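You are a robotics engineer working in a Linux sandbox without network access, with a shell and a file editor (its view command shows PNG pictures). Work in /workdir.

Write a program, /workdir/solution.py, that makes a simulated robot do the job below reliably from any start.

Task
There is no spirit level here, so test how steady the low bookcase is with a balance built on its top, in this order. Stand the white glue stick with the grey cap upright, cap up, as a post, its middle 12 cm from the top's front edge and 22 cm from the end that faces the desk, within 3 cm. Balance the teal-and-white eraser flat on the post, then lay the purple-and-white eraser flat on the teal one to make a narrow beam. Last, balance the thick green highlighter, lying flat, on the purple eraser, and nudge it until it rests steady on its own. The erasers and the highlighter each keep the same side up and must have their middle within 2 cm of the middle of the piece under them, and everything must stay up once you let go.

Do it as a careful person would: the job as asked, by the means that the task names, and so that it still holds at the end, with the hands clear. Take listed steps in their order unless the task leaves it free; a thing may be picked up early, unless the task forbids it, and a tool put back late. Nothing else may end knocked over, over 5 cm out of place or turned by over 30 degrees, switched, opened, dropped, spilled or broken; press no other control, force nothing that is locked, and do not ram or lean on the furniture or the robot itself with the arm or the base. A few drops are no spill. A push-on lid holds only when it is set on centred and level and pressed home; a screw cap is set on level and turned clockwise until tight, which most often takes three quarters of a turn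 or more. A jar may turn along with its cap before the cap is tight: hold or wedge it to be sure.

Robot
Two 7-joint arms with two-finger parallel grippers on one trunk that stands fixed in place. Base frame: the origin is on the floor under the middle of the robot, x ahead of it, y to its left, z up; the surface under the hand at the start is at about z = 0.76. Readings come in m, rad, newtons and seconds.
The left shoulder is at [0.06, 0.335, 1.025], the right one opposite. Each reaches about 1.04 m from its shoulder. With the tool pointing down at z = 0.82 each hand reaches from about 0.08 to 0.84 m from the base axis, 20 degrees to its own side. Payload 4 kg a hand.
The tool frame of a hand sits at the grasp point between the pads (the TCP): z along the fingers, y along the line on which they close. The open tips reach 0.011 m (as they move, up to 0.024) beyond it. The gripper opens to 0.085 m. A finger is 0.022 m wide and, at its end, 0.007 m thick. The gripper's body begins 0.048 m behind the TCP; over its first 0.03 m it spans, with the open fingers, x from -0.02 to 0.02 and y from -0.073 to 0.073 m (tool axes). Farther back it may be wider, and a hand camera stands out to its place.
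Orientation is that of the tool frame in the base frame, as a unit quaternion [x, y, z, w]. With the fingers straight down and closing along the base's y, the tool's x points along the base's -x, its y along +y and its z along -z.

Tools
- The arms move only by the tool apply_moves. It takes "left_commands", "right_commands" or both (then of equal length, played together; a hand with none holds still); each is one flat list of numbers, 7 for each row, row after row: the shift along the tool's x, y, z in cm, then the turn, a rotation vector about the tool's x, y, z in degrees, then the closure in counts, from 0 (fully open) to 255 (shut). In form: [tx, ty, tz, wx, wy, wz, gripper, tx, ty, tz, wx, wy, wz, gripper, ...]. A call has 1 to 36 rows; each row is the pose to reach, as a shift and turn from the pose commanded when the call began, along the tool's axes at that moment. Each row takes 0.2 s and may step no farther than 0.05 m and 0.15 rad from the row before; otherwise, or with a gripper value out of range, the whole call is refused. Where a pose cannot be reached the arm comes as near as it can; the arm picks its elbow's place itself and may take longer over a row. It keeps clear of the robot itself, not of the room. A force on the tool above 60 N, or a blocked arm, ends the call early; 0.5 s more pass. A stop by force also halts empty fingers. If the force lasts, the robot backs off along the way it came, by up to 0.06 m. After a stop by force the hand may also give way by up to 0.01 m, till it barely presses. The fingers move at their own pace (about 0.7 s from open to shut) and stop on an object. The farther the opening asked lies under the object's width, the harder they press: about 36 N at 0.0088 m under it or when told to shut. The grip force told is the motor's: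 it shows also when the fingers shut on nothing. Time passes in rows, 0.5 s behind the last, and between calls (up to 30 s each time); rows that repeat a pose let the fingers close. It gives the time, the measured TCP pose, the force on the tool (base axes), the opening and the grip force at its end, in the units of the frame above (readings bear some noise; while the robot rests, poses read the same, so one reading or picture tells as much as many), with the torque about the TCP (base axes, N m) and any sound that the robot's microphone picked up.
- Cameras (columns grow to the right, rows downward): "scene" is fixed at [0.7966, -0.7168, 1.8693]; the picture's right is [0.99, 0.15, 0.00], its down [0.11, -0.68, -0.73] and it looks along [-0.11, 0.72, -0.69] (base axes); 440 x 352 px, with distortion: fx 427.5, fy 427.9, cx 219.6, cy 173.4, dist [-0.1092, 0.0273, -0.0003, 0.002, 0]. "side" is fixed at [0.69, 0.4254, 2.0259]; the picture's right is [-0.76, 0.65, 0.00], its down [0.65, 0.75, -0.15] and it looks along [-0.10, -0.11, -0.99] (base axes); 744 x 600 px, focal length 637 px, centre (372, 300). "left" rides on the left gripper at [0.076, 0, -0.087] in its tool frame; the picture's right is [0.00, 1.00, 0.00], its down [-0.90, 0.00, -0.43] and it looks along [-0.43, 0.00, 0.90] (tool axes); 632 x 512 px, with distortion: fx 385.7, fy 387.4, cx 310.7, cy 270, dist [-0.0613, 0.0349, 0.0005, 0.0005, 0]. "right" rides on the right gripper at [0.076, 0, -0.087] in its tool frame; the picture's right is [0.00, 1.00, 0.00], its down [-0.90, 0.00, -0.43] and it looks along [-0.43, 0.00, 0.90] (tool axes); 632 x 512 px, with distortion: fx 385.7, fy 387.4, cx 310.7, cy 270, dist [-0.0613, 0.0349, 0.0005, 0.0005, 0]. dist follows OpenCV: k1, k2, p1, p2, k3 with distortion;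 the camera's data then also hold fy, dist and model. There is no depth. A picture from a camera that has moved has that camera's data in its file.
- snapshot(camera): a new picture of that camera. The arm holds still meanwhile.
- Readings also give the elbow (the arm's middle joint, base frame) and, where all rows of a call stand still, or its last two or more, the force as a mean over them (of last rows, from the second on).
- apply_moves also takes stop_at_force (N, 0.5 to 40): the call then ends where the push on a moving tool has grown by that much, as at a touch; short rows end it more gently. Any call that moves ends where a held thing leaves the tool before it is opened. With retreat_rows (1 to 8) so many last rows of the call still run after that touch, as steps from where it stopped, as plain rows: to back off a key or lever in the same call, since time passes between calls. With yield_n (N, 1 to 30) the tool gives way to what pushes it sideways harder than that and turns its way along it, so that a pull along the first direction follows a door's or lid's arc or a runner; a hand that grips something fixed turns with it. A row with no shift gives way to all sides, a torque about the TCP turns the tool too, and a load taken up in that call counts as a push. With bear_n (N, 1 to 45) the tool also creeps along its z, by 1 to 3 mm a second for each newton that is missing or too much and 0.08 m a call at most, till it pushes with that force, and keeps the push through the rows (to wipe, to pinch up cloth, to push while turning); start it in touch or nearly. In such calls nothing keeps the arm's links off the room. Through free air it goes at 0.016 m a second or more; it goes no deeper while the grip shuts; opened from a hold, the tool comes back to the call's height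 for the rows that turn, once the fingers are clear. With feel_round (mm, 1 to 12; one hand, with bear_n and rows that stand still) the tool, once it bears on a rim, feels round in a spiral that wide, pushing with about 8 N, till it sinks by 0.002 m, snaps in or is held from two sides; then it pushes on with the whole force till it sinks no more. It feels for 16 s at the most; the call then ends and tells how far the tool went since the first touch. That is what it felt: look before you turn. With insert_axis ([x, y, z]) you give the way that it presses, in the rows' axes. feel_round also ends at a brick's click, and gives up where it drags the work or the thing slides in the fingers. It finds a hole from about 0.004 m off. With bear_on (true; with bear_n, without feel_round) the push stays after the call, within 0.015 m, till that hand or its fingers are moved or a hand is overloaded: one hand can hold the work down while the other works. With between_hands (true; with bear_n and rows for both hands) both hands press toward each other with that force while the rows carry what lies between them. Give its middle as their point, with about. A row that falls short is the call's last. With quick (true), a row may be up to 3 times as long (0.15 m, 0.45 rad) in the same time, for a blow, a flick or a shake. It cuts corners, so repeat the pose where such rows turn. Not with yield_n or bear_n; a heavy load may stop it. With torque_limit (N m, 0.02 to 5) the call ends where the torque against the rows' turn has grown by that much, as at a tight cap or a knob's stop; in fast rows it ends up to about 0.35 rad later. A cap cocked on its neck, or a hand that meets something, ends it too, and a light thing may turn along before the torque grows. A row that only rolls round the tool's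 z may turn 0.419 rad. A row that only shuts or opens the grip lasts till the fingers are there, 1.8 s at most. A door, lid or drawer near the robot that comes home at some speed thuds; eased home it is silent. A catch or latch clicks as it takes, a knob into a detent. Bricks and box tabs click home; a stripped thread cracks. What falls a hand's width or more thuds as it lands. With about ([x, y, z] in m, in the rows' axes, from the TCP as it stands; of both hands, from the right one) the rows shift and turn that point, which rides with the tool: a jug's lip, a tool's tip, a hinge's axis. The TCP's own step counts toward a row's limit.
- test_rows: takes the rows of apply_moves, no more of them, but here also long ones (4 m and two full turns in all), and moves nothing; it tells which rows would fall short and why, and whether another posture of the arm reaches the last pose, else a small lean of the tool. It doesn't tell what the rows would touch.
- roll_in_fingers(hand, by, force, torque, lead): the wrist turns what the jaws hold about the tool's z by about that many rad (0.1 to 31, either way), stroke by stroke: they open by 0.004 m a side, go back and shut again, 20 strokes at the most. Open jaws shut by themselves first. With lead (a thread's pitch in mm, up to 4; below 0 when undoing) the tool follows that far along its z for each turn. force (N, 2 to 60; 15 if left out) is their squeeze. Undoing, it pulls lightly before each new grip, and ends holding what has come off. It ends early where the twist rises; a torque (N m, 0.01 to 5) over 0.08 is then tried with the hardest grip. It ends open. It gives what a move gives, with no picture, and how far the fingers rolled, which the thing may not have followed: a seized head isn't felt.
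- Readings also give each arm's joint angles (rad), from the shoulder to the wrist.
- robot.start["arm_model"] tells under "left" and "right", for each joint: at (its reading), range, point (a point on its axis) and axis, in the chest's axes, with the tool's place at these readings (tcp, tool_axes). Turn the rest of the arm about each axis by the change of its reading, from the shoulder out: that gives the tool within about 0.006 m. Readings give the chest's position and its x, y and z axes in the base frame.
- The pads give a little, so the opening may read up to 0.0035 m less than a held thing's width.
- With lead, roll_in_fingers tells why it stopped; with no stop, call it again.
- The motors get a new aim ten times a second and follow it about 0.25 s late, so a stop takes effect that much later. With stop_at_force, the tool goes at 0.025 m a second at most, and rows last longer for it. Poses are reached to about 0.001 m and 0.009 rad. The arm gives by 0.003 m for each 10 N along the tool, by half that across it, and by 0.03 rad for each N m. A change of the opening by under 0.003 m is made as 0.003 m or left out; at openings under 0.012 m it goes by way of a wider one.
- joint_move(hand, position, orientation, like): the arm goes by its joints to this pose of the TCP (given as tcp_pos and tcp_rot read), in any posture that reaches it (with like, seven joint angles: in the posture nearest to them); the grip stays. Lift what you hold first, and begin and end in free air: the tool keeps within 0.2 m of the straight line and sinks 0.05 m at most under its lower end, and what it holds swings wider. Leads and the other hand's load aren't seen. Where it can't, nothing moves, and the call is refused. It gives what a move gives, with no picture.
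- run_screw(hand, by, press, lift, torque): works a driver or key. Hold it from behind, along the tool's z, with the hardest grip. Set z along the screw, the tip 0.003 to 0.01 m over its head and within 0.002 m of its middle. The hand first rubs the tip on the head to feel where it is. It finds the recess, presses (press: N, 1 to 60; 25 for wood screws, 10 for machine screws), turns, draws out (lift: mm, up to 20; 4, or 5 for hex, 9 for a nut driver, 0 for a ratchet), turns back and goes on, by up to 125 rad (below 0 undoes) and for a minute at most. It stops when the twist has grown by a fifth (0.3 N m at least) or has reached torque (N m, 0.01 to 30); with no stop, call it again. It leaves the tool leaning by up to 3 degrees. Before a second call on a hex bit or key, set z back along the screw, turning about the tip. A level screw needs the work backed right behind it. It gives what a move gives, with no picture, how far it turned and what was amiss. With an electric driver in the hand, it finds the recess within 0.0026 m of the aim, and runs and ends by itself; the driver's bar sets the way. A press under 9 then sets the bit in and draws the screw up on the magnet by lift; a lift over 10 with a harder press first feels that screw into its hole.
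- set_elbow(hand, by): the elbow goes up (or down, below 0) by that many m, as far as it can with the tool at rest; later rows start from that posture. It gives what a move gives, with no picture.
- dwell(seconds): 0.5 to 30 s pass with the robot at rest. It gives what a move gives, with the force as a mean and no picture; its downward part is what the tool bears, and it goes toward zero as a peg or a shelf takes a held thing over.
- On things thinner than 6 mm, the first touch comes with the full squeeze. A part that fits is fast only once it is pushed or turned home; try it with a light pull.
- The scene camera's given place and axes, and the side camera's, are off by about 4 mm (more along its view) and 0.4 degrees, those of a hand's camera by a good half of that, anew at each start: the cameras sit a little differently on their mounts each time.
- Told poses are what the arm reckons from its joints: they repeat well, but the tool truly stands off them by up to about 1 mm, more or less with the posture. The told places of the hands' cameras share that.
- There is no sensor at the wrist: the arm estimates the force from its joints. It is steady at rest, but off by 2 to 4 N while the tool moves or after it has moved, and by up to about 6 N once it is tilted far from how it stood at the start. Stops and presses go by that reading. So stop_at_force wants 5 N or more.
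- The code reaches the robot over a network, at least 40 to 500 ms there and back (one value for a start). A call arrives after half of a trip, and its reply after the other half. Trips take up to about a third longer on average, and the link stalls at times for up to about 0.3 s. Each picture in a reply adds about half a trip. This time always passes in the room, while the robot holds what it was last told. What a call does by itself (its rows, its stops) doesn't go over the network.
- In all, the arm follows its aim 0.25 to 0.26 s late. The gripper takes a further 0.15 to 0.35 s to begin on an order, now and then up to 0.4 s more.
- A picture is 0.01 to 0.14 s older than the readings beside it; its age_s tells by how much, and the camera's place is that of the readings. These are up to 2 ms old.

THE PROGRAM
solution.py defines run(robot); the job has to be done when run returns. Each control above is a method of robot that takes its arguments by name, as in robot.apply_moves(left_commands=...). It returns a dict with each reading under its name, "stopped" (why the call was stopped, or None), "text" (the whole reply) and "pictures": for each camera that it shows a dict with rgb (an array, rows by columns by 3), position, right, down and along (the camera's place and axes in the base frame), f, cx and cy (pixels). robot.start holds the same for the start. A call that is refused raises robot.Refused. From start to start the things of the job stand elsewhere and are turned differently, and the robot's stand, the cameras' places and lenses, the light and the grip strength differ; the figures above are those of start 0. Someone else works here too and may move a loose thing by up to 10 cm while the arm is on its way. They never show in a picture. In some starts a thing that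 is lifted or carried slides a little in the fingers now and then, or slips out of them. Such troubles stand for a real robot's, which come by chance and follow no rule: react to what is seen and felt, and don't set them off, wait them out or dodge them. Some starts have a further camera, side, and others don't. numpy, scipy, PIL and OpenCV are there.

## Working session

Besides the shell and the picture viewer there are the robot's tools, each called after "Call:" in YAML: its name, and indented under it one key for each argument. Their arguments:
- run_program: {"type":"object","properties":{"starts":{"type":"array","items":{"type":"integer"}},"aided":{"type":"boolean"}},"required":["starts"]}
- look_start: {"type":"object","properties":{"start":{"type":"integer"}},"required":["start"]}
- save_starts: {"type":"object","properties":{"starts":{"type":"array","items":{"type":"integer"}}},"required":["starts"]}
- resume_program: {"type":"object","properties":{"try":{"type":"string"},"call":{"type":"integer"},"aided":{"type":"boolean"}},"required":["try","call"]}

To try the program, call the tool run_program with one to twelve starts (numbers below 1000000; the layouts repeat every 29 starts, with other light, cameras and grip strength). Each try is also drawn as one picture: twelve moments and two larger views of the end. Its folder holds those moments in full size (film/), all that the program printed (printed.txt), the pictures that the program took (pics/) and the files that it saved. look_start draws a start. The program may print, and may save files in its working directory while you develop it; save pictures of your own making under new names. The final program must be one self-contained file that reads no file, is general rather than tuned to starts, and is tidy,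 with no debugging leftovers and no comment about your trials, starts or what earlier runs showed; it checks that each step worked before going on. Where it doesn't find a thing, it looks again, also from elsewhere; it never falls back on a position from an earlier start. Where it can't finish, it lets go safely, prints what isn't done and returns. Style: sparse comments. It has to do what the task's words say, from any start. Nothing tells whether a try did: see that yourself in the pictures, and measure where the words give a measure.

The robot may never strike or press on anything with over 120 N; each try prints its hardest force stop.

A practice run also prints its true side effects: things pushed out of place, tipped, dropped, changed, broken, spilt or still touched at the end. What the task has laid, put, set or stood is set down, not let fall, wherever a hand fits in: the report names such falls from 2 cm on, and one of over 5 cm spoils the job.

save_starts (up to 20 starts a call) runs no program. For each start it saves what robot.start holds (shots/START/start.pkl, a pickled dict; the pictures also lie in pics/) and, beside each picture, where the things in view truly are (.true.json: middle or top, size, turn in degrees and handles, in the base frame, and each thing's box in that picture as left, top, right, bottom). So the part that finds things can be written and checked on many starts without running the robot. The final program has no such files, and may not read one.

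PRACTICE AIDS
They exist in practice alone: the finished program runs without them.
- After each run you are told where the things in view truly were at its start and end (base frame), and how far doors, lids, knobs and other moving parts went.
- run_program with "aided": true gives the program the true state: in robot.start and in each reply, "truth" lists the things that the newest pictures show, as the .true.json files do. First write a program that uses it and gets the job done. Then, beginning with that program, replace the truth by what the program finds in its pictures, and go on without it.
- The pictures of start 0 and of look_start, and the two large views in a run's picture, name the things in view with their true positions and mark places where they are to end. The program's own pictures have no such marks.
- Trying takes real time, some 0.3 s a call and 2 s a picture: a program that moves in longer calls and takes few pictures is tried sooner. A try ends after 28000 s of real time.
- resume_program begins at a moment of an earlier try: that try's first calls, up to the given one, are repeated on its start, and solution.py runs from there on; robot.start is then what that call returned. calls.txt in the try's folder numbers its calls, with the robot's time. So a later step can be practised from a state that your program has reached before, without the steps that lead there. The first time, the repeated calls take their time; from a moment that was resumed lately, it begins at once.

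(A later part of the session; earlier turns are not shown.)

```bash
        valid = cv2.erode(np.float32(view.shows(pixels) & (view.sample(view.label, pixels) == WOOD)), np.ones((3, 3)))
        light = np.log(view.sample(view.rgb, pixels).sum(-1) + 20) * valid
        fine, coarse = (cv2.GaussianBlur(light, (0, 0), s) / (cv2.GaussianBlur(valid, (0, 0), s) + 1e-6) for s in (0.7, 3))
        grain = (fine - coarse) * valid
        maps.append(grain / np.sqrt(cv2.blur(grain * grain, (11, 11)) + 2e-5))
    return sum(a * b for a, b in itertools.combinations(maps, 2))


def labels_at(views, points):
    """Each view's class at these points, and whether it sees them at all."""
    pixels = [view.project(points) for view in views]
    seen = np.array([view.shows(p) for view, p in zip(views, pixels)])
    return np.array([view.sample(view.label, p) for view, p in zip(views, pixels)]) * seen, seen


def dark_at(views, points):
    labels, seen = labels_at(views, points)
    return ((labels == DARK) | ~seen).all(0) & (seen.sum(0) > 1)


class Top:
    """The bookcase's top, measured from its front corner by the desk, and what is fixed on and behind it."""

    def __init__(self, views):
        self.find_height(views)
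        cell = 0.002
        points = lattice(np.array([0.25, -0.8, self.z]), [cell, 0, 0], [0, cell, 0], (500, 900))
        labels, _ = labels_at(views, points)
        wood = (labels == WOOD).sum(0)
        match = np.clip(grain_match(views, points) / np.maximum(wood * (wood - 1) / 2, 1), -1, 1)
        parts, count = ndimage.label(ndimage.binary_opening(cv2.blur(match, (9, 9)) > 0.17, iterations=3))
        spots = points[parts == np.bincount(parts.ravel())[1:].argmax() + 1] if count else []
        desk = points[(labels == DESK).any(0)]
        if len(spots) * cell**2 < 0.04 or len(desk) * cell**2 < 0.005:
            raise Trouble("the bookcase's top or the desk is not in view")
        self.find_outline(views, spots, desk)
        self.fixtures = np.vstack([*self.fan_and_cords(views, points), self.plugs(views)])

    def find_height(self, views):
        """Sweeps a level plane through the views; the grain agrees where it meets the top."""
        wood = [np.argwhere(view.label * view.open == WOOD)[::50, ::-1] for view in views]
        spots = [view.on_plane(pixels, view.camera.pos[2] - 0.4) for view, pixels in zip(views, wood) if len(pixels)]
        low, high = np.percentile(np.vstack(spots)[:, :2], (3, 97), axis=0)
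        heights = np.arange(0.6, min(view.tool.pos[2] for view in views) - 0.08, 0.004)
        for cell in (0.003, 0.0012):
            counts = np.clip((high - low) / cell, 20, 700).astype(int)
            self.z = max(heights, key=lambda z: grain_match(
                views, lattice(np.r_[low, z], [cell, 0, 0], [0, cell, 0], counts)).sum())
            heights = self.z + np.arange(-0.004, 0.0041, 0.0005)

    def find_outline(self, views, spots, desk):
        def bounds(direction):
            counts, bins = np.histogram(spots @ direction, np.arange(-1.5, 1.5, 0.003))
            slope = ndimage.gaussian_filter1d(counts.astype(float), 2, order=1)
            return np.ptp(slope), bins[slope.argmax()], bins[slope.argmin()]

        def edge(outward, onward, rough):
            """Strength and place of the best colour step that all views share near a rough bound."""
            first, last = np.percentile(spots @ onward, (2, 98))
            start = self.z * UP + (rough - 0.04) * outward + first * onward
            points = lattice(start, 0.001 * outward, 0.004 * onward, (81, int((last - first) / 0.004)))
            strength = 0
            for view in views:
                pixels = view.project(points)
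                colour, seen = np.log(view.sample(view.rgb, pixels) + 20), view.shows(pixels)
                step = norm(ndimage.gaussian_filter1d(colour, 1.5, axis=0, order=1), axis=2)[4:-4]
                on_wood = view.sample(view.label, pixels)[:-8] == WOOD
                strength += (np.tanh(step / 0.1) * (seen[:-8] & seen[8:] & on_wood)).sum(1)
            return strength.max(), rough - 0.036 + 0.001 * strength.argmax()

        rough = max(rad(np.arange(-40, 40, 0.7) + 0.35), key=lambda a: bounds(heading(a))[0])
        angle = max(rough + rad(np.arange(-3, 3.1, 0.25)),
                    key=lambda a: edge(heading(a), heading(a + np.pi / 2), bounds(heading(a))[2])[0])
        inward, onward = heading(angle), heading(angle + np.pi / 2)
        onward *= np.sign(np.median(spots @ onward) - np.median(desk @ onward))
        front = -edge(-inward, onward, -bounds(inward)[1])[1]
        end = -edge(-onward, inward, -bounds(onward)[1])[1]
        self.depth = edge(inward, onward, bounds(inward)[2])[1] - front
        self.length = (spots @ onward).max() - end
        self.axes, self.corner = np.array([inward, onward]), front * inward + end * onward

    def fan_and_cords(self, views, points):
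        dark = dark_at(views, points) & self.holds(points, 0)
        solid = ndimage.binary_opening(ndimage.binary_closing(dark, iterations=4), iterations=6)
        yield points[dark & ~solid][::2] + 0.007 * UP
        parts, count = ndimage.label(solid)
        ring = np.array([heading(a) for a in rad(np.arange(0, 360, 5))])
        for n in range(count):
            middle, radius = cv2.minEnclosingCircle(np.float32(points[parts == n + 1][:, :2]))
            foot = np.r_[middle, self.z]
            for height, share in ((0.01, 1), (0.025, 1), (0.05, 0.8), (0.09, 0.5)):
                yield foot + height * UP + share * radius * ring
            # The fan's head overhangs its foot.
            for a in rad(np.arange(-80, 50, 7)):
                yield foot + radius * (2.5 * UP + 1.42 * (np.sin(a) * UP + np.cos(a) * ring))

    def plugs(self, views):
        points = lattice(self.at(self.depth - 0.015, -0.05, 0.03), 0.006 * self.axes[1], 0.006 * UP, (140, 35))
        return points[ndimage.binary_dilation(dark_at(views, points))] - 0.02 * self.axes[0]

    def at(self, from_front, from_end, height=0.0):
        return self.corner + [from_front, from_end] @ self.axes + (self.z + height) * UP

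    def measure(self, points):
        return np.moveaxis((points - self.corner) @ self.axes.T, -1, 0)

    def holds(self, points, margin):
        """Whether points lie over the top, at least `margin` from its front, back and desk end."""
        x, y = self.measure(points)
        return (x > margin) & (x < self.depth - margin) & (y > margin) & (y < self.length + 0.15)


# The pieces

class Piece:
    """A bar along its own x with its upper side at +z, made of coloured bands.

    Each band is a colour and a profile of (x, how much thinner than `size` on every side)."""

    def __init__(self, name, size, is_round, bands):
        self.name, self.size, self.is_round = name, np.array(size), is_round
        circle = np.array([heading(a)[:2] for a in np.linspace(0, 2 * np.pi, 32, endpoint=False)])
        ring = circle if is_round else np.array([(1, 1), (-1, 1), (-1, -1), (1, -1)])

        def rings(ring, profile):
            return np.vstack([np.c_[np.full(len(ring), x), ring * (self.size[1:] / 2 - less)] for x, less in profile])

        self.bands = [(colour, rings(ring, profile)) for colour, profile in bands]
        self.corners = np.vstack([corners for _, corners in self.bands])
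        self.skin = rings(circle[::4] if is_round else np.sign(np.round(circle[::4])),
                          [(x, 0) for x in np.linspace(-0.5, 0.5, 15) * size[0]])

    def half_height(self, pose):
        return np.abs(self.skin @ pose.rot[2]).max()

    def outline(self, view, pose):
        """Points on the visible borders of the bands, with their picture normals and inner colours."""
        eye = pose.inverse()(view.camera.pos)
        spacing = max(1.5, 0.002 * view.focal[0] / norm(eye))
        points, normals, colours = [], [], []
        for n, (colour, corners) in enumerate(self.bands):
            pixels = view.project(pose(corners))
            hull = cv2.convexHull(np.float32(pixels), returnPoints=False)[:, 0]
            after = np.roll(hull, -1)
            sides = pixels[after] - pixels[hull]
            way = np.r_[0, np.cumsum(norm(sides, axis=1))]
            at = np.linspace(0, way[-1], int(np.clip(way[-1] / spacing, 6, 200)) + 2)[1:-1]
            k = np.clip(np.searchsorted(way, at) - 1, 0, len(hull) - 1)
            part = ((at - way[k]) / (np.diff(way)[k] + 1e-9))[:, None]
            border = (1 - part) * corners[hull[k]] + part * corners[after[k]]
            first, last = corners[0, 0], corners[-1, 0]
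            hidden = (n > 0 and eye[0] < first) & (border[:, 0] < first + 1e-6)
            hidden |= (n < len(self.bands) - 1 and eye[0] > last) & (border[:, 0] > last - 1e-6)
            points.append(border[~hidden])
            normals.append(across(sides[k], pixels[hull[k]] - pixels.mean(0))[~hidden])
            colours.append(np.full(len(points[-1]), colour))
        return np.vstack(points), np.vstack(normals), np.concatenate(colours)

    def fit(self, views, guess, shift, swing, axes=np.eye(3)):
        """Adjusts the guess to the edges seen; `shift` and `swing` are its doubts along the axes.

        Returns the pose and the share of its outline in view that the pictures bear out."""
        x = np.zeros(6)

        def pose_at(x):
            return Pose(guess.pos + axes @ (x[:3] * shift), turn(axes @ (x[3:] * swing)) @ guess.rot)

        def misfit(x):
            pose = pose_at(x)
            return np.concatenate([((v.project(pose(p)) - e) * n).sum(1) for v, p, n, e in matches])

        for reach in (8, 4, 2):
            matches, in_view = [], 0
            for view in views:
                points, normals, colours = self.outline(view, pose_at(x))
                pixels = view.project(pose_at(x)(points))
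                offsets, found = view.edges(pixels, normals, reach, colours)
                in_view += (view.shows(pixels + 2 * normals) & view.shows(pixels - 2 * normals)).sum()
                matches.append((view, points[found], normals[found], (pixels + offsets[:, None] * normals)[found]))
            for scale in np.geomspace(reach, 0.7, 4):
                errors = misfit(x)
                slopes = np.column_stack([misfit(x + d) - errors for d in 0.01 * np.eye(6)]) / 0.01
                weighted = slopes.T * 0.25 / (1 + (errors / scale) ** 2)
                x = x - np.linalg.solve(weighted @ slopes + np.eye(6), weighted @ errors + x)
        return pose_at(x), (np.abs(misfit(x)) < 1.5).sum() / max(in_view, 25)

    def fit_resting(self, views, guess):
        """Like fit, for a piece that rests level at about the guess's height."""
        pose, support = self.fit(views, guess, (0.006, 0.006, 0.002), (0.004, 0.004, 0.15))
        axis = np.abs(pose.rot[2]).argmax()
        level = Rot.from_rotvec(np.cross(pose.rot[:, axis] * np.sign(pose.rot[2, axis]), UP)).as_matrix()
        return Pose(pose.pos, level @ pose.rot), support

    def share_in(self, view, pose):
        return view.shows(view.project(pose(self.skin))).mean()


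def eraser(name, colour):
    return Piece(name, (0.062, 0.0223, 0.0116), False,
                 [(PALE, [(-0.031, 0.0009), (-0.0298, 0.0003)]), (colour, [(-0.0298, 0), (0.0081, 0)]),
                  (PALE, [(0.0081, 0.0003), (0.0298, 0.0003), (0.0308, 0.0009)])])


GLUE = Piece("glue stick", (0.097, 0.025, 0.025), True,
             [(PALE, [(-0.0485, 0.002), (-0.047, 0.0003), (0.0085, 0), (0.0455, 0), (0.0475, 0.001), (0.0485, 0.003)])])
HIGHLIGHTER = Piece("highlighter", (0.122, 0.0168, 0.0168), True,
                    [(PALE, [(-0.061, 0.0003), (-0.053, 0.0003)]), (GREEN, [(-0.053, 0.0003), (0.0195, 0.0003)]),
                     (PALE, [(0.0195, 0), (0.0226, 0)]), (GREEN, [(0.0226, 0), (0.057, 0), (0.0612, 0.0018)])])
ORDER = [GLUE, eraser("teal eraser", TEAL), eraser("purple eraser", PURPLE), HIGHLIGHTER]
UPRIGHT = turn([0, -np.pi / 2, 0])


def resting_poses(piece, z):
    """The ways in which a piece can rest on a level surface at height z."""
    ways = [np.eye(3)] if piece.is_round else [np.eye(3), turn([np.pi / 2, 0, 0])]
    rots = [turn(yaw * UP) @ way for way in ways for yaw in rad(np.arange(0, 360, 10))]
    poses = [Pose(z * UP, rot) for rot in (rots[:18] + [UPRIGHT] if piece is GLUE else rots)]
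    return [pose.shifted(piece.half_height(pose) * UP) for pose in poses]


def guesses(piece, view, top):
    """Rough places on the top where the piece's colours and outline suit this view, best first."""
    colour, corners = max(piece.bands, key=lambda band: np.ptp(band[1][:, 0]))
    key = np.array([-0.03 if piece is GLUE else corners[:, 0].mean(), 0, 0])
    pixels = np.argwhere(cv2.erode(np.uint8(view.label * view.open == colour), np.ones((5, 5))))[:, ::-1]
    if not len(pixels):
        return []
    spots = view.on_plane(pixels, top.z + 0.012)
    keep = np.unique(np.round(spots[:, :2] / 0.0025) @ [1e4, 1], return_index=True)[1]
    keep = keep[top.holds(spots[keep], -0.01)]
    pixels, spots = pixels[keep], spots[keep]
    tiles = np.round(spots[:, :2] / 0.04) @ [1e4, 1]
    poses, best = resting_poses(piece, top.z), []
    for tile in np.unique(tiles):
        here = pixels[tiles == tile]
        margin = 0.0025 * view.focal[0] / norm(spots[tiles == tile][0] - view.camera.pos)
        scored = []
        for pose in poses:
            places = view.on_plane(here, pose(key)[2]) - pose.rot @ key
            model = Pose(places.mean(0), pose.rot)
            points, normals, colours = (part[::3] for part in piece.outline(view, model))
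            border = view.project(model(points)) - view.project(model(key)) + here[:, None]
            inner, outer = (view.sample(view.label, border + s * normals) == colours for s in (-margin, margin))
            seen = view.shows(border)
            score = (inner * (0.3 + ~outer) * seen).sum(1) / np.maximum(seen.sum(1), 0.8 * len(points))
            score *= top.holds(places, 0.004)
            scored.append((score.max(), Pose(places[score.argmax()], pose.rot)))
        best += [scored[-1]] * (piece is GLUE) + sorted(scored, key=lambda s: -s[0])[:2]
    return [pose for score, pose in sorted(best, key=lambda s: -s[0])[:8] if score > 0.4]


def cap_shade(views, pose):
    """How much darker the glue stick's +x end is than its body, as a log ratio."""
    shades = []
    for view in views:
        eye = pose.inverse()(view.camera.pos) * [0, 1, 1]
        pixels = view.project(pose(np.outer([0.014, 0.02, 0.026, -0.014, -0.02, -0.026], [1, 0, 0]) + 0.012 * eye / norm(eye)))
        if view.shows(pixels).all():
            light = np.log(view.sample(view.rgb, pixels).sum(-1) + 20)
            shades.append(np.median(light[3:]) - np.median(light[:3]))
    return np.median(shades) if shades else 0.0


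def search(piece, views, top):
    """Where the piece rests on the top according to these views, or None."""
    fits = [piece.fit_resting(views, guess) for view in views for guess in guesses(piece, view, top)]
    for pose, support in sorted(fits, key=lambda fit: -fit[1]):
        if support < 0.55:
            break
        if max(piece.share_in(view, pose) for view in views) < 0.8:
            continue
        if piece is not GLUE:
            return pose
        shade = cap_shade(views, pose)
        if abs(shade) > 0.12:
            return pose if shade > 0 else pose * Pose([0, 0, 0], turn(np.pi * UP))
    return None


# Motion

class Arm:
    def __init__(self, robot, side):
        self.robot, self.side = robot, side
        self.read(robot.start)
        self.aim, self.opening = self.tool, FULL_GAP

    def read(self, reply):
        self.tool = Pose(reply[f"{self.side}_tcp_pos"], Rot.from_quat(reply[f"{self.side}_tcp_rot"]).as_matrix())
        self.gap, self.force = reply[f"{self.side}_finger_gap"], np.array(reply[f"{self.side}_ft_force"])
        return reply

    def play(self, rows, **options):
        """Plays up to 36 rows of (pose, opening); tells whether they ran to their end."""
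        commands = []
        for pose, opening in rows:
            step = self.aim.inverse() * pose
            commands += [*100 * step.pos, *Rot.from_matrix(step.rot).as_rotvec(degrees=True),
                         np.clip(255 * (1 - opening / FULL_GAP), 0, 255)]
        reply = self.read(self.robot.apply_moves(**{f"{self.side}_commands": list(map(float, commands))}, **options))
        self.aim, self.opening = self.tool if reply["stopped"] else rows[-1][0], rows[-1][1]
        return not reply["stopped"]

    def move(self, goal, step=0.03, swing=0.12, guard=None):
        """Goes straight to the goal; tells whether it got there without a stop."""
        start, way = self.aim, self.aim.way_to(goal, step, swing)
        for first in range(0, len(way), 36):
            if not self.play([(pose, self.opening) for pose in way[first:first + 36]], **({"stop_at_force": guard} if guard else {})):
                return False
        miss = norm(self.tool.pos - goal.pos)
        if miss > 0.012 or norm(self.tool.turn_to(goal)) > 0.06:
            self.play([(pose, self.opening) for pose in goal.way_to(start, 0.03, 0.12)][:36])
            raise Trouble("a pose was out of reach")
        if miss > 0.002:
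            self.aim = Pose(self.tool.pos, self.aim.rot)
        return True

    def jaws(self, opening, rows=2):
        return self.play([(self.aim, gap) for gap in np.linspace(self.opening, min(opening, FULL_GAP), rows + 1)[1:]])

    def wait(self, seconds):
        self.read(self.robot.dwell(seconds=seconds))

    def unfold(self, goal):
        """Takes up the plain elbow-up posture from which all rows start."""
        self.read(self.robot.joint_move(hand=self.side, position=goal.pos.tolist(), like=[0, 0, 0, 1.6, 0, 0.7, 0],
                                        orientation=Rot.from_matrix(goal.rot).as_quat().tolist()))
        self.aim = goal

    def lower_to_touch(self, depth):
        """Sinks in millimetre steps till the tool stalls against a rising force; tells whether it did."""
        heights, forces = [self.tool.pos[2]], [self.force[2]]
        for _ in range(round(depth / 0.001)):
            if not self.play([(self.aim.shifted(-0.001 * UP), self.opening)]):
                return False
            heights.append(self.tool.pos[2])
            forces.append(self.force[2])
            if len(heights) > 2 and (heights[-3] - heights[-1] < 0.0006 and forces[-1] - forces[-3] > 1
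                                     or forces[-1] - min(forces) > 6):
                return self.play([(self.aim.at_height(max(self.aim.pos[2], heights[-1] - 0.0005)), self.opening)])
        return False


class Grasp:
    """A way to take a piece: the tool's pose in the piece's frame, the width gripped and the opening before."""

    def __init__(self, tool, width, opening, cost):
        self.tool, self.width, self.opening, self.cost = tool, width, min(opening, FULL_GAP), cost


def grasps(piece, pose):
    """The grasps that suit a resting piece, each with a cost for being less than ideal."""
    outward = bearing(pose.pos - SHOULDER)
    options = []
    if abs(pose.rot[2, 0]) > 0.7:
        for azimuth, tilt in itertools.product(outward + rad(np.arange(-75, 76, 15)), rad([50, 60, 40])):
            rot = tool_axes(azimuth, tilt)
            tool = Pose(pose.pos + (piece.size[0] / 2 - 0.036) * UP - 0.005 * rot[:, 2], rot)
            options.append((tool, piece.size[1], abs(tilt - rad(50))))
    else:
        for quarter, tilt in itertools.product(range(4), rad([40, 50, 30, 60, 20])):
            azimuth = bearing(pose.rot[:, 0]) + quarter * np.pi / 2
            rot = tool_axes(azimuth, tilt)
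            width = np.ptp(piece.skin @ pose.rot.T @ rot[:, 1])
            if width > FULL_GAP - 0.015:
                continue
            tip, half = fingertip(width), piece.half_height(pose)
            height = tip * np.cos(tilt) + 0.011 * np.sin(tilt) + (0.003 if piece.is_round else 0.002) - half
            behind = tip * np.sin(tilt) - 0.011 * np.cos(tilt) + 0.002
            for share in (0,) if quarter % 2 else (0, -0.2, -0.38, 0.15):
                tool = Pose(pose.pos + height * UP + (share * piece.size[0] - behind) * heading(azimuth), rot)
                options.append((tool, width, abs(tilt - rad(40)) + 3 * abs(share)))
    return [Grasp(pose.inverse() * tool, width, width + spare, cost + extra + 0.3 * abs(wrapped(azimuth_of(tool) - outward)))
            for tool, width, cost in options for spare, extra in ((0.03, 0), (0.012, 0.5))
            if abs(wrapped(azimuth_of(tool) - outward)) < rad(115)]


def cheapest(options, least, cost):
    """The option of lowest finite cost; `least` is a quick lower bound of that cost."""
    best, lowest = None, np.inf
    for option in sorted(options, key=least):
        if least(option) >= lowest:
            break
        total = least(option) + cost(option)
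        if total < lowest:
            best, lowest = option, total
    return best


class Builder:
    def __init__(self, robot):
        self.robot, self.arm = robot, Arm(robot, "left")
        self.camera = self.top = None
        self.where = {}
        self.built = 0
        self.load = self.grasp = self.held = None

    # Looking

    def look(self):
        view = View(self.robot.snapshot(camera="left")["pictures"]["left"], self.arm.tool, self.arm.gap)
        return self.camera.prepare(view) if self.camera else view

    def survey(self):
        """Finds the top and the pieces from high above, widening the round of looks where needed."""
        idle = Arm(self.robot, "right")
        idle.move(Pose([0.30, -0.22, 1.22], idle.aim.rot))
        self.arm.unfold(Pose([0.48, 0.28, 1.24], tool_axes(0, rad(45))))
        rounds = [[(0.50, 0.25, 1.30, 0, 48), (0.58, 0.38, 1.20, -12, 45), (0.62, 0.20, 1.26, 0, 38), (0.58, 0.05, 1.20, 12, 45)],
                  [(0.50, -0.05, 1.32, -10, 42), (0.45, 0.20, 1.20, 0, 58), (0.50, 0.50, 1.32, 5, 42)]]
        views = []
        for stations in rounds:
            for x, y, z, azimuth, tilt in stations:
                self.arm.move(Pose([x, y, z], tool_axes(rad(azimuth), rad(tilt))))
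                views.append(self.look())
            try:
                self.camera = Camera(views)
                self.top = Top([self.camera.prepare(view) for view in views])
                break
            except Trouble:
                if stations is rounds[-1]:
                    raise
        for piece in ORDER:
            self.note(piece, search(piece, views, self.top))

    def note(self, piece, pose):
        self.where.pop(piece, None)
        if pose:
            self.where[piece] = pose

    def loose(self):
        return [piece for piece in ORDER[self.built:] if piece is not self.load]

    def bodies(self, pieces):
        return [piece.corners @ self.where[piece].rot.T + self.where[piece].pos for piece in pieces if piece in self.where]

    def refresh(self, view):
        """Follows the loose pieces in a new view; a piece that is plainly gone is forgotten."""
        for piece in self.loose():
            known = self.where.get(piece)
            nearer = [other for other in self.where if other is not piece and known
                      and self.where[other].pos[2] > known.pos[2] + 0.01]
            clear = view.without(self.bodies(nearer))
            in_view = piece.share_in(clear, known) if known else 0
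            if in_view > 0.5:
                pose, support = piece.fit_resting([clear], known)
                if support > 0.6:
                    if in_view > 0.7:
                        self.where[piece] = pose.at_height(known.pos[2])
                    continue
            found = search(piece, [view.without(self.bodies(ORDER[:self.built]))], self.top)
            if found or in_view > 0.75 and support < 0.4:
                self.note(piece, found)

    def find_missing(self):
        """Looks along the top, from in front and then from over it, till all loose pieces are found."""
        facing, views = bearing(self.top.axes[0]), []
        stations = [Pose(self.top.at(x, y, height), tool_axes(facing + rad(azimuth), rad(tilt)))
                    for x, height, azimuth, tilt in ((-0.08, 0.28, 0, 45), (0.03, 0.22, -20, 38), (-0.03, 0.22, 30, 50))
                    for y in np.arange(FROM_END, self.top.length + FROM_END, 0.15) % self.top.length]
        for station in stations:
            missing = [piece for piece in self.loose() if piece not in self.where]
            if not missing:
                return
            if self.strain(station, FULL_GAP) < np.inf:
                self.travel(station, FULL_GAP)
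                views = [self.look().without(self.bodies(ORDER[:self.built]))] + views[:1]
                for piece in missing:
                    self.note(piece, search(piece, views[:1], self.top) or search(piece, views, self.top))

    # Keeping clear

    def obstacles(self, but=()):
        return np.vstack([self.top.fixtures] + [pose(piece.skin) for piece, pose in self.where.items() if piece not in but])

    def strain(self, tool, gap, points=None, laden=False):
        """A cost for being near things or near the end of the arm's reach; infinite where the pose won't do."""
        reach = norm(tool([0, 0, -WRIST]) - SHOULDER)
        if reach > REACH:
            return np.inf
        points = self.obstacles() if points is None else points
        boxes, local = hand_boxes(gap), tool.inverse()(points)
        local[:, 1] = np.abs(local[:, 1])
        room = box_distance(local[:, None], boxes[:, 0], boxes[:, 1]).min(initial=1)
        corners = tool([(x, side * box[1, 1], z) for box in boxes for x in box[:, 0] for side in (1, -1) for z in box[:, 2]])
        bulky = corners[16:][self.top.holds(corners[16:], -0.03)]
        room = min(room, self.top.depth - self.top.measure(corners)[0].max(), (bulky[:, 2] - self.top.z).min(initial=1))
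        if laden:
            half = self.load.size / 2
            room = min(room, box_distance((tool * self.held).inverse()(points), -half, half).min(initial=1))
        return np.inf if room < 0.002 else 60 * max(0, 0.018 - room) + 10 * max(0, reach - 0.67)

    def way_strain(self, poses, gap, points, laden=False):
        worst = 0
        for first, second in zip(poses, poses[1:]):
            for pose in first.way_to(second, 0.015, 0.2):
                worst = max(worst, self.strain(pose, gap, points, laden))
                if worst == np.inf:
                    return worst
        return worst

    def raised(self, pose):
        return pose.at_height(max(pose.pos[2], self.top.z + TRAVEL_HEIGHT))

    def shaft_strain(self, tool, gap, but):
        """The strain of coming down to this pose from the travel height."""
        return self.way_strain([self.raised(tool), tool], gap, self.obstacles(but))

    def go(self, goal, **options):
        if not self.arm.move(goal, **options):
            raise Trouble("the hand was stopped on its way")

    def rise(self):
        if self.arm.aim.pos[2] < self.top.z + TRAVEL_HEIGHT - 0.003:
            self.go(self.raised(self.arm.aim), step=0.015)

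    def travel(self, goal, opening):
        """Takes the empty hand up and over to a high pose, by way of the room in front if need be."""
        self.rise()
        self.arm.opening = opening
        if self.way_strain([self.arm.aim, goal], opening, self.obstacles()) > 0.6:
            self.go(self.rest_pose())
        self.go(goal)

    def rest_pose(self):
        return Pose(self.top.at(-0.1, FROM_END, 0.26), tool_axes(bearing(self.top.axes[0]), rad(55)))

    # Taking

    def pick(self, piece):
        """Comes down in stages, looking at each; starts over from above whenever the piece has moved."""
        but = ORDER[:self.built] + [piece] if self.on_tower(piece) else [piece]
        stage = 0
        for _ in range(16):
            if piece not in self.where:
                raise Trouble(f"the {piece.name} is not where it was")
            pose = self.where[piece]
            if stage == 0:
                grasp = cheapest(grasps(piece, pose), lambda g: g.cost, lambda g: self.shaft_strain(pose * g.tool, g.opening, but))
                if not grasp:
                    raise Trouble(f"there is no room to take the {piece.name}")
            tool = pose * grasp.tool
            if stage == 0:
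                self.travel(self.raised(tool), grasp.opening)
            elif self.shaft_strain(tool, grasp.opening, but) == np.inf:
                stage = 0
                continue
            elif stage == 1:
                self.go(tool.at_height(pose.pos[2] + piece.half_height(pose) + 0.04), step=0.02)
            else:
                self.go(tool.at_height(self.arm.aim.pos[2]))
                if not self.arm.move(tool, step=0.006, guard=7):
                    self.rise()
                    stage = 0
            view = self.look()
            self.refresh(view)
            now = self.where.get(piece)
            if not now or norm(now.pos - pose.pos) > (0.006, 0.005, 0.003)[stage] or norm(now.turn_to(pose)) > 0.2:
                stage = 0
            elif stage < 2:
                stage += 1
            else:
                return self.grip(piece, grasp, view)
        raise Trouble(f"the {piece.name} did not keep still")

    def on_tower(self, piece):
        pose = self.where[piece]
        return pose.pos[2] - piece.half_height(pose) > self.top.z + 0.05

    def grip(self, piece, grasp, view):
        pose, support = piece.fit_resting([view], self.where[piece])
        if support < 0.45:
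            raise Trouble(f"the {piece.name} is not between the fingers")
        if piece is GLUE and abs(pose.rot[2, 0]) > 0.7:
            self.top.z = pose.pos[2] - piece.half_height(pose)
        else:
            pose = self.where[piece]
        self.arm.jaws(grasp.width - 0.005, 6)
        if abs(self.arm.gap - grasp.width) > 0.003:
            self.arm.jaws(grasp.opening, 4)
            raise Trouble(f"the fingers missed the {piece.name}")
        self.load, self.grasp, self.held = piece, grasp, view.tool.inverse() * pose
        self.held.pos[1], self.held_support = 0, 0
        del self.where[piece]
        self.check_load()

    def check_load(self):
        """Checks that the load is still in the fingers and measures how it sits there."""
        piece = self.load
        if self.arm.gap < self.grasp.width - 0.0035:
            self.load = None
            self.arm.wait(1.5)
            raise Trouble(f"the {piece.name} slipped out of the fingers")
        view = self.look()
        axes, before = turn(azimuth_of(view.tool) * UP), view.tool * self.held
        doubts = (0.003, 0.001, 0.003 if piece is GLUE else 0.001), (0.005, 0.05 if piece.is_round else 0.02, 0.02), axes
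        pose, support = piece.fit([view], before, *doubts)
        if support < 0.92 * self.held_support:
            drops = np.arange(-0.032, 0.005, 0.004) if piece is GLUE else (0, -0.003)
            for ahead, up in itertools.product(np.arange(-0.015, 0.0271, 0.003), drops):
                other, backing = piece.fit([view], before.shifted(axes @ [ahead, 0, up]), *doubts)
                if backing - 2 * norm(other.pos - before.pos) > support - 2 * norm(pose.pos - before.pos):
                    pose, support = other, backing
        if support < 0.35:
            raise Trouble(f"the {piece.name} can't be made out in the fingers")
        if norm(before.turn_to(pose)) < rad(2.5):
            pose = Pose(pose.pos, before.rot)
        self.held, self.held_support = view.tool.inverse() * pose, max(support, self.held_support)
        return view

    # Carrying and setting down

    def tool_for(self, pose):
        return pose * self.held.inverse()

    def carry(self, goal):
        """Takes the load to a pose as low over the top as the things on the way allow."""
        for _ in range(6):
            start, load = self.arm.aim, self.arm.aim * self.held
            lowest = start.pos[2] + max(0, self.top.z + 0.02 - load.pos[2] + self.load.half_height(load))
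            end, points = self.tool_for(goal), self.obstacles()
            height = cheapest(lowest + np.array([0, 0.015, 0.04, 0.08, 0.11, 0.14]), lambda z: 6 * (z - lowest),
                              lambda z: self.way_strain([start.at_height(z), end.at_height(z)], self.arm.gap, points, True))
            if not height:
                raise Trouble(f"there is no way to carry the {self.load.name}")
            if height > start.pos[2] + 0.004:
                self.arm.move(start.at_height(height), step=0.008)
            elif norm(end.pos[:2] - start.pos[:2]) > 0.005 or norm(start.turn_to(end)) > 0.05:
                if not self.arm.move(end.at_height(start.pos[2]), step=0.012, swing=0.08, guard=9):
                    self.check_load()
                    self.arm.move(self.arm.aim.shifted(0.012 * UP), step=0.008)
            elif self.arm.move(end, step=0.012):
                return self.check_load()
            self.check_load()
        raise Trouble(f"the {self.load.name} could not be carried")

    def best_place(self, options, but=()):
        """Of (pose, cost) options for the load, the pose that suits the arm best."""
        def awkwardness(option):
            tool = self.tool_for(option[0])
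            return option[1] + 0.3 * abs(wrapped(azimuth_of(tool) - bearing(tool.pos - SHOULDER)))

        def crowding(option):
            tool = self.tool_for(option[0])
            return (self.shaft_strain(tool, self.grasp.width + 0.012, but)
                    + self.strain(tool, self.grasp.width, self.obstacles(but), True))

        best = cheapest(options, awkwardness, crowding)
        if not best:
            raise Trouble(f"there is no room to set the {self.load.name} down")
        return best[0]

    def set_down(self, goal, but=()):
        """Lowers the load onto the goal from just over it and lets go, nudging it till it rests on its own."""
        piece, grasp = self.load, self.grasp
        for _ in range(5):
            for _ in range(4):
                self.arm.move(self.tool_for(goal).shifted(0.005 * UP), step=0.005, swing=0.05)
                pose = self.check_load().tool * self.held
                if norm(pose.pos - goal.pos - 0.005 * UP) < 0.0025 and norm(pose.turn_to(goal)) < rad(3):
                    break
            touched = self.arm.lower_to_touch(0.013)
            pose = self.check_load().tool * self.held
            if not touched:
                raise Trouble(f"the {piece.name} found nothing to rest on")
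            if norm((pose.pos - goal.pos)[:2]) > 0.003 or norm(pose.turn_to(goal)) > rad(4):
                continue
            self.arm.jaws(grasp.width + 0.006, 10)
            self.where[piece] = pose
            drift = self.watch(piece)
            if drift is None or norm(drift) < 0.0012:
                break
            goal = goal.shifted(-0.0015 * drift / norm(drift))
            self.arm.jaws(grasp.width - 0.005, 8)
            del self.where[piece]
        else:
            raise Trouble(f"the {piece.name} would not rest steady")
        self.load = None
        wide = self.shaft_strain(self.arm.aim, grasp.width + 0.03, [*but, piece]) < 0.6
        self.arm.jaws(grasp.width + (0.03 if wide else 0.012), 4)
        self.go(self.arm.aim.shifted(0.06 * UP), step=0.01)

    def watch(self, piece):
        """How far a piece creeps between the parted fingers, or None if it is no longer seen there."""
        poses = []
        for seconds in (0, 2.5) if piece is HIGHLIGHTER else (0,):
            if seconds:
                self.arm.wait(seconds)
            pose, support = piece.fit_resting([self.look()], self.where[piece])
            if support < 0.4:
                return None
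            poses.append(pose)
        drift = (poses[-1].pos - self.where[piece].pos) + 2 * (poses[-1].pos - poses[0].pos)
        sideways = self.arm.aim.rot[:, 1]
        return sideways * (drift @ sideways) if piece is HIGHLIGHTER else np.zeros(3)

    def set_aside(self):
        """Sets the load down on a free spot of the top, the way it was taken up."""
        piece, pose = self.load, self.arm.aim * self.held
        axis = np.abs(pose.rot[2]).argmax()
        level = Pose([0, 0, 0], turn(np.cross(pose.rot[:, axis] * np.sign(pose.rot[2, axis]), UP)) @ pose.rot)
        spots = lattice(self.top.at(0.08, 0.08, piece.half_height(level)), *0.035 * self.top.axes, (4, 12)).reshape(-1, 3)
        spots = spots[norm((spots - self.top.at(FROM_FRONT, FROM_END))[:, :2], axis=1) > 0.12]
        goal = self.best_place([(Pose(spot, turn(yaw * UP) @ level.rot), 2 * norm(spot - pose.pos))
                                for spot in spots for yaw in rad([0, -40, 40, -80, 80])])
        self.carry(goal.shifted(0.02 * UP))
        self.set_down(goal)

    # The balance

    def stand_post(self):
        site = self.top.at(FROM_FRONT, FROM_END, GLUE.size[0] / 2)
        shifts = [np.zeros(3)] + [0.015 * heading(a) for a in rad(np.arange(0, 360, 45))]
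        goal = self.best_place([(Pose(site + shift, turn(yaw * UP) @ UPRIGHT), 20 * norm(shift))
                                for shift in shifts for yaw in rad(np.arange(0, 360, 15))])
        self.carry(goal.shifted(0.02 * UP))
        self.set_down(goal)

    def seat(self, piece, yaw):
        """The pose in which a piece lies on the tower as built so far, over the post's middle."""
        height = GLUE.size[0] / 2 + sum(below.size[2] for below in ORDER[1:self.built]) + piece.size[2] / 2
        return Pose(self.where[GLUE].pos + height * UP, turn(yaw * UP))

    def stack(self, piece):
        tower = ORDER[:self.built]
        # A beam at 45 degrees to the arm lets the hand come along it or across it.
        if self.built == 1:
            yaws = bearing(self.where[GLUE].pos - SHOULDER) + rad([45, 135, 225, 315])
        else:
            yaws = bearing(self.where[tower[-1]].rot[:, 0]) + rad([90, 270] if piece is HIGHLIGHTER else [0, 180])
        if norm((self.arm.aim * self.held).pos - self.seat(piece, 0).pos) > 0.03:
            self.check_support(self.carry(self.waiting_place(piece)))
        now = bearing((self.arm.aim * self.held).rot[:, 0])
        goal = self.best_place([(self.seat(piece, yaw), 0.1 * abs(wrapped(yaw - now))) for yaw in yaws], tower)
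        over = goal.shifted(0.015 * UP)
        self.arm.move(self.tool_for(Pose([*(self.arm.aim * self.held).pos[:2], over.pos[2]], over.rot)), step=0.01, swing=0.1)
        self.check_load()
        self.arm.move(self.tool_for(over), step=0.012)
        self.check_load()
        self.set_down(goal, tower)

    def waiting_place(self, piece):
        """A place beside the tower and well inside the top, where the load rises and the tower is in view."""
        load, over = self.arm.aim * self.held, self.seat(piece, 0).pos + 0.015 * UP
        outward, options = bearing(over - SHOULDER), []
        for side, distance in itertools.product(rad(np.arange(-100, 101, 20)), (0.085, 0.11)):
            spot = over - distance * heading(outward + side)
            azimuth = outward + np.clip(side, -rad(45), rad(45))
            pose = Pose(spot, turn((azimuth - azimuth_of(self.arm.aim)) * UP) @ np.eye(3) @ self.level(load))
            inset = min(*self.top.measure(spot), 0.11)
            low = self.tool_for(pose).at_height(self.top.z + 0.04)
            crowding = min(self.way_strain([low, self.tool_for(pose)], self.arm.gap, self.obstacles(), True), 1)
            options.append((pose, 3 * norm((spot - load.pos)[:2]) - 12 * inset + 2 * distance + crowding))
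        return self.best_place(options)

    @staticmethod
    def level(pose):
        return turn(bearing(pose.rot[:, 0]) * UP)

    def fit_tower(self, views, level):
        piece = ORDER[level]
        return piece.fit_resting([view.without(self.bodies(ORDER[level + 1:self.built])) for view in views], self.where[piece])

    def check_support(self, view):
        view = view.without([(view.tool * self.held)(self.load.corners)])
        upper = ORDER[self.built - 1]
        pose, support = self.fit_tower([view], self.built - 1)
        if upper.share_in(view, self.where[upper]) > 0.5 and (support < 0.4 or norm(pose.pos - self.where[upper].pos) > 0.005):
            raise Trouble(f"the {upper.name} is no longer in its place")

    def inspect(self):
        """Looks at the tower from above and from the side, and keeps as built only what stands as it should."""
        if not self.built:
            return
        post = self.where[GLUE].pos
        outward = bearing(post - SHOULDER)
        views = []
        for back, tilt in ((0.04, 40), (0.12, 68)):
            self.travel(Pose([*(post - back * heading(outward))[:2], self.top.z + TRAVEL_HEIGHT], tool_axes(outward, rad(tilt))), FULL_GAP)
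            views.append(self.look())
        fits = [self.fit_tower(views, level) for level in range(self.built)]
        standing = max([level + 1 for level, (_, support) in enumerate(fits) if support > 0.5], default=0)
        for level, (pose, support) in enumerate(fits):
            if level >= standing or support > 0.5:
                self.note(ORDER[level], pose if level < standing else None)
        self.built = standing
        if standing:
            self.top.z = self.where[GLUE].pos[2] - GLUE.size[0] / 2
            limit = 0.024 if standing == 1 else 0.006
            if self.offset(standing - 1) > limit:
                self.built -= 1
        self.refresh(views[0])

    def offset(self, level):
        base = self.where[ORDER[level - 1]].pos if level else self.top.at(FROM_FRONT, FROM_END)
        return norm((self.where[ORDER[level]].pos - base)[:2])

    def add_piece(self):
        piece = ORDER[self.built]
        self.find_missing()
        if piece not in self.where:
            raise Trouble(f"the {piece.name} is nowhere to be seen")
        if piece is GLUE:
            site = self.top.at(FROM_FRONT, FROM_END)
            for other in ORDER[1:]:
                if other in self.where and norm((self.where[other](other.skin) - site)[:, :2], axis=1).min() < 0.04:
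                    self.pick(other)
                    self.set_aside()
        self.pick(piece)
        if piece is GLUE:
            self.stand_post()
        else:
            self.stack(piece)
        self.built += 1

    def free_hand(self):
        """Sets down whatever is held, on a free spot or else right below."""
        if not self.load:
            return
        self.where.pop(self.load, None)
        self.arm.jaws(self.grasp.width - 0.005)
        try:
            self.check_load()
            self.set_aside()
        except Trouble:
            if self.load:
                self.arm.move(self.arm.aim.at_height(self.top.z + 0.02), step=0.005, guard=5)
                self.arm.jaws(self.grasp.width + 0.012, 10)
                self.load = None

    def build(self):
        self.survey()
        for _ in range(14):
            try:
                try:
                    self.add_piece()
                except Trouble as trouble:
                    print(f"Trying again: {trouble}.")
                    self.free_hand()
                self.inspect()
                if self.built == len(ORDER):
                    self.arm.wait(3)
                    self.inspect()
            except Trouble as trouble:
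                print(f"Trying again: {trouble}.")
            if self.built == len(ORDER):
                return

    def withdraw(self):
        if self.top:
            self.free_hand()
            self.travel(self.rest_pose(), FULL_GAP)

    def report(self):
        for level, piece in enumerate(ORDER):
            if level >= self.built:
                print(f"Not done: the {piece.name} is not in its place.")
            elif level:
                print(f"The {piece.name} lies {1000 * self.offset(level):.0f} mm off the middle of the {ORDER[level - 1].name}.")
            else:
                x, y = self.top.measure(self.where[piece].pos)
                print(f"The {piece.name} stands {100 * x:.1f} cm from the front edge and {100 * y:.1f} cm from the desk end.")


def run(robot):
    builder = Builder(robot)
    for step in (builder.build, builder.withdraw):
        try:
            step()
        except (Trouble, robot.Refused) as trouble:
            print(f"Stopped: {trouble}.")
    builder.report()
EOF
cat > dbg.py <<'EOF'


# ---- development wrapper (not part of the final program) ----
import pickle, time, traceback
_run = run
class _Spy:
    def __init__(self, robot):
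        self.robot, self.start, self.Refused = robot, robot.start, robot.Refused
        self.T = {'teal': dict(centre=[0.73, 0.38, 0.906]), 'purple': dict(centre=[0.74, 0.03, 0.906])}
        self.seen = set(); self.log = []; self.b = None; self.rel = None; self.lines = []; self.n = 0; self.clock = 0
        self.hook(robot.start)
    def say(self, *a, loud=True):
        s = '[%d %.0fs] ' % (self.n, self.clock) + ' '.join(str(np.round(x, 4)) if isinstance(x, (np.ndarray, float)) else str(x) for x in a)
        self.lines.append(s)
        if loud: print(s)
    def hook(self, r):
        self.clock = r.get('clock', self.clock)
        if 'truth' not in r: return
        T, new = self.T, {}
        er = [t for t in r['truth'] if t['name'] == 'eraser']
        if len(er) == 2: new['teal'], new['purple'] = er
        elif len(er) == 1: new[min(('teal', 'purple'), key=lambda n: norm(np.subtract(T[n]['centre'], er[0]['centre'])))] = er[0]
        for t in r['truth']:
            if t['name'] == 'glue stick': new['glue'] = t
            if t['name'] == 'highlighter': new['hl'] = t
        held = _KEY[self.b.load.name] if self.b and self.b.load else None
        for n, t in new.items():
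            if n != held and n in T and norm(np.subtract(T[n]['centre'], t['centre'])) > 0.003:
                self.say('MOVED', n, T[n]['centre'], t['centre'], t['yaw'], t['tilt'], 'tcp', self.b.arm.tool.pos if self.b else 0)
            T[n] = t
        self.seen = set(new)
    def __getattr__(self, name):
        f = getattr(self.robot, name)
        def call(**kw):
            r = f(**kw); self.n += 1; self.hook(r)
            if r.get('stopped'): self.say('STOP', r['stopped'][:90], np.array(r.get('left_tcp_pos', 0)), np.array(r.get('left_ft_force', 0)))
            if name == 'snapshot':
                st = [f.name for f in traceback.extract_stack()][-5:-2]
                a = self.b.arm
                self.log.append(dict(tag='/'.join(st[-2:]), n=self.n, pic=r['pictures']['left'], pos=a.tool.pos, rot=a.tool.rot, gap=a.gap, T=dict(self.T), seen=set(self.seen),
                                     load=self.b.load and self.b.load.name, built=self.b.built))
            return r
        return call
_KEY = {'glue stick': 'glue', 'teal eraser': 'teal', 'purple eraser': 'purple', 'highlighter': 'hl'}
def run(robot):
    spy = _Spy(robot); aided = 'truth' in robot.start
    init, check, refresh, fit_tower, watch, touch = Builder.__init__, Builder.check_load, Builder.refresh, Builder.fit_tower, Builder.watch, Arm.lower_to_touch
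    def err(piece, pose):
        k = _KEY[piece.name]
        return np.round(1000 * (pose.pos - spy.T[k]['centre']), 1) if aided and k in spy.seen else None
    def init2(self, r): init(self, r); spy.b = self
    def check2(self):
        old = self.held
        v = check(self); e = err(self.load, v.tool * self.held)
        d = np.round(1000 * (self.held.pos - old.pos), 1); a = np.degrees(norm(old.turn_to(self.held)))
        spy.say('HELD', self.load.name, 'err', e, 'slide', d, round(a, 1), 'sup', round(self.held_support, 2), loud=norm(d) > 3 or a > 2 or (e is not None and (norm(e[:2]) > 2.5 or abs(e[2]) > 3.5)))
        return v
    def refresh2(self, view):
        refresh(self, view)
        for p in self.loose():
            e = err(p, self.where[p]) if p in self.where else 'MISSING'
            spy.say('LOOSE', p.name, e, loud=e is not None and (isinstance(e, str) or norm(e) > 6))
    def fit_tower2(self, views, level):
        p, s = fit_tower(self, views, level); e = err(ORDER[level], p)
        spy.say('TOWER', self.built, level, len(views), e, round(s, 2), loud=(e is not None and norm(e) > 4) or (s < 0.55 and level == self.built - 1))
        return p, s
    def watch2(self, piece):
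        d = watch(self, piece); spy.say('WATCH', piece.name, d if d is None else d * 1000, loud=d is None or norm(d) > 0.0009); return d
    def touch2(self, depth):
        z = self.tool.pos[2]; r = touch(self, depth); spy.say('TOUCH', r, round(1000 * (z - self.tool.pos[2]), 1), self.force, loud=not r); return r
    Builder.__init__, Builder.check_load, Builder.refresh, Builder.fit_tower, Builder.watch, Arm.lower_to_touch = init2, check2, refresh2, fit_tower2, watch2, touch2
    try: _run(spy)
    finally:
        spy.say('END', 'cpu', round(time.process_time()))
        open('dbg.txt', 'w').write('\n'.join(spy.lines) + '\n')
        for l in spy.log:
            l['pic'] = dict(l['pic']); l['pic']['rgb'] = cv2.imencode('.png', l['pic']['rgb'])[1]
        pickle.dump(spy.log, open('log2.pkl', 'wb'))
EOF
cat > t12.py <<'EOF'
import ds,time,sys
from core import *
np.set_printoptions(precision=2,suppress=True,linewidth=200)
P=dict(zip(('glue','teal','purple','hl'),ORDER))
for r in ds.runs():
    L=ds.load(r)[:4]; V=[View(p,Pose(x['pos'],x['rot']),x['gap']) for t,p,x in L]; t0=time.time()
    cam=Camera(V); top=Top([cam.prepare(v) for v in V]); t1=time.time()
    o=[]
    for k in P:
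        p=search(P[k],V,top); T=L[0][2]['T'][k]
        o.append('%5.1f %4.0f %4.1f'%(norm(p.pos-T['centre'])*1000,np.degrees(bearing(p.rot[:,0])) if k!='glue' else 0,p.rot[2,0]) if p else '    -     ')
    print(r[5:],top.corner[:2]*1000,round(top.axes[0][1],3),round(top.depth,3),round(top.length,2),len(top.fixtures),top.at(.12,.22)*1000,' | '.join(o),round(t1-t0,1),round(time.time()-t1,1))
EOF
python t12.py; df -h /workdir | tail -1; du -sh runs
```

```text
008_start0 [679.1  -21.04] 0.004 0.322 0.66 1991 [798.14 199.48 900.5 ]   2.4    0  1.0 |   2.3  -91 -0.0 |   2.5    0 -0.0 |   1.9   -0  0.0 3.3 5.6
008_start2 [679.02 -19.41] 0.001 0.319 0.55 1985 [798.83 200.7  903.5 ]   2.9    0  1.0 |   2.6  -92 -0.0 |   1.7   -0  0.0 |   1.6   -0  0.0 3.3 5.4
008_start3 [678. -23.] 0.0 0.322 0.67 1973 [798.  197.  898.5]   2.2    0  1.0 |   3.5  -92 -0.0 |   3.7    1  0.0 |   2.6   -0  0.0 3.1 5.5
009_start1 [678.09 -19.04] 0.004 0.319 0.65 1952 [797.13 201.48 902.  ]   2.2    0  1.0 |   3.2  -92  0.0 |   0.4    1 -0.0 |   1.4   -0 -0.0 3.0 5.1
009_start10 [678. -21.] 0.0 0.321 0.66 1957 [798. 199. 900.]   1.8    0  1.0 |   1.4  -91 -0.0 |   3.1    1  0.0 |   1.0   -0  0.0 3.0 5.2
009_start11 [677. -19.] 0.0 0.318 0.67 2000 [797. 201. 900.]   1.5    0  1.0 |   1.3  -92 -0.0 |   1.8    0 -0.0 |   1.7   -0 -0.0 2.9 4.9
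009_start13 [679.12 -20.44] 0.005 0.319 0.67 2027 [797.96 200.18 901.  ]   1.2    0  1.0 |   0.9  -92 -0.0 |   1.4    0  0.0 |   1.3   -0 -0.0 3.0 5.3
009_start18 [679.04 -20.81] 0.002 0.32 0.67 2032 [798.65 199.39 899.  ]   1.3    0  1.0 |   1.6  -94 -0.0 |   0.9    1 -0.0 |   0.9   -0  0.0 2.9 5.2
009_start19 [678.02 -20.41] 0.001 0.318 0.66 2067 [797.83 199.7  901.  ]   1.4    0  1.0 |   0.6  -92 -0.0 |   1.1    0 -0.0 |   1.3   -0  0.0 3.0 5.2
009_start25 [677. -19.] 0.0 0.318 0.66 1998 [797. 201. 900.]   1.9    0  1.0 |   1.4  -92 -0.0 |   1.0    1 -0.0 |   1.5   -0 -0.0 2.9 5.2
009_start5 [678. -18.] 0.0 0.318 0.66 1986 [798.  202.  900.5]   1.0    0  1.0 |   1.7  -93 -0.0 |   1.0    1 -0.0 |   1.5   -0 -0.0 2.9 5.1
009_start6 [678.02 -20.41] 0.001 0.32 0.66 2083 [797.83 199.7  899.  ]   3.5    0  1.0 |   2.9  -92 -0.0 |   2.3   -0  0.0 |   3.0    0  0.0 2.9 5.1
009_start7 [678.1  -21.04] 0.004 0.32 0.66 1984 [797.14 199.48 899.  ]   1.0    0  1.0 |   2.2  -91 -0.0 |   0.9    0 -0.0 |   1.3   -0 -0.0 3.0 5.1
009_start8 [677.1  -21.05] 0.004 0.319 0.67 2038 [796.14 199.48 900.  ]   2.0    0  1.0 |   1.6  -91 -0.0 |   1.4    0 -0.0 |   1.3    0 -0.0 2.9 5.5
009_start9 [677.09 -20.05] 0.004 0.32 0.66 2019 [796.13 200.48 899.5 ]   1.6    0  1.0 |   1.4  -92 -0.0 |   1.6    1 -0.0 |   1.4   -0 -0.0 2.9 5.2
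/dev/vda        252G  3.0G   79G   4% /
1.4G	runs
```

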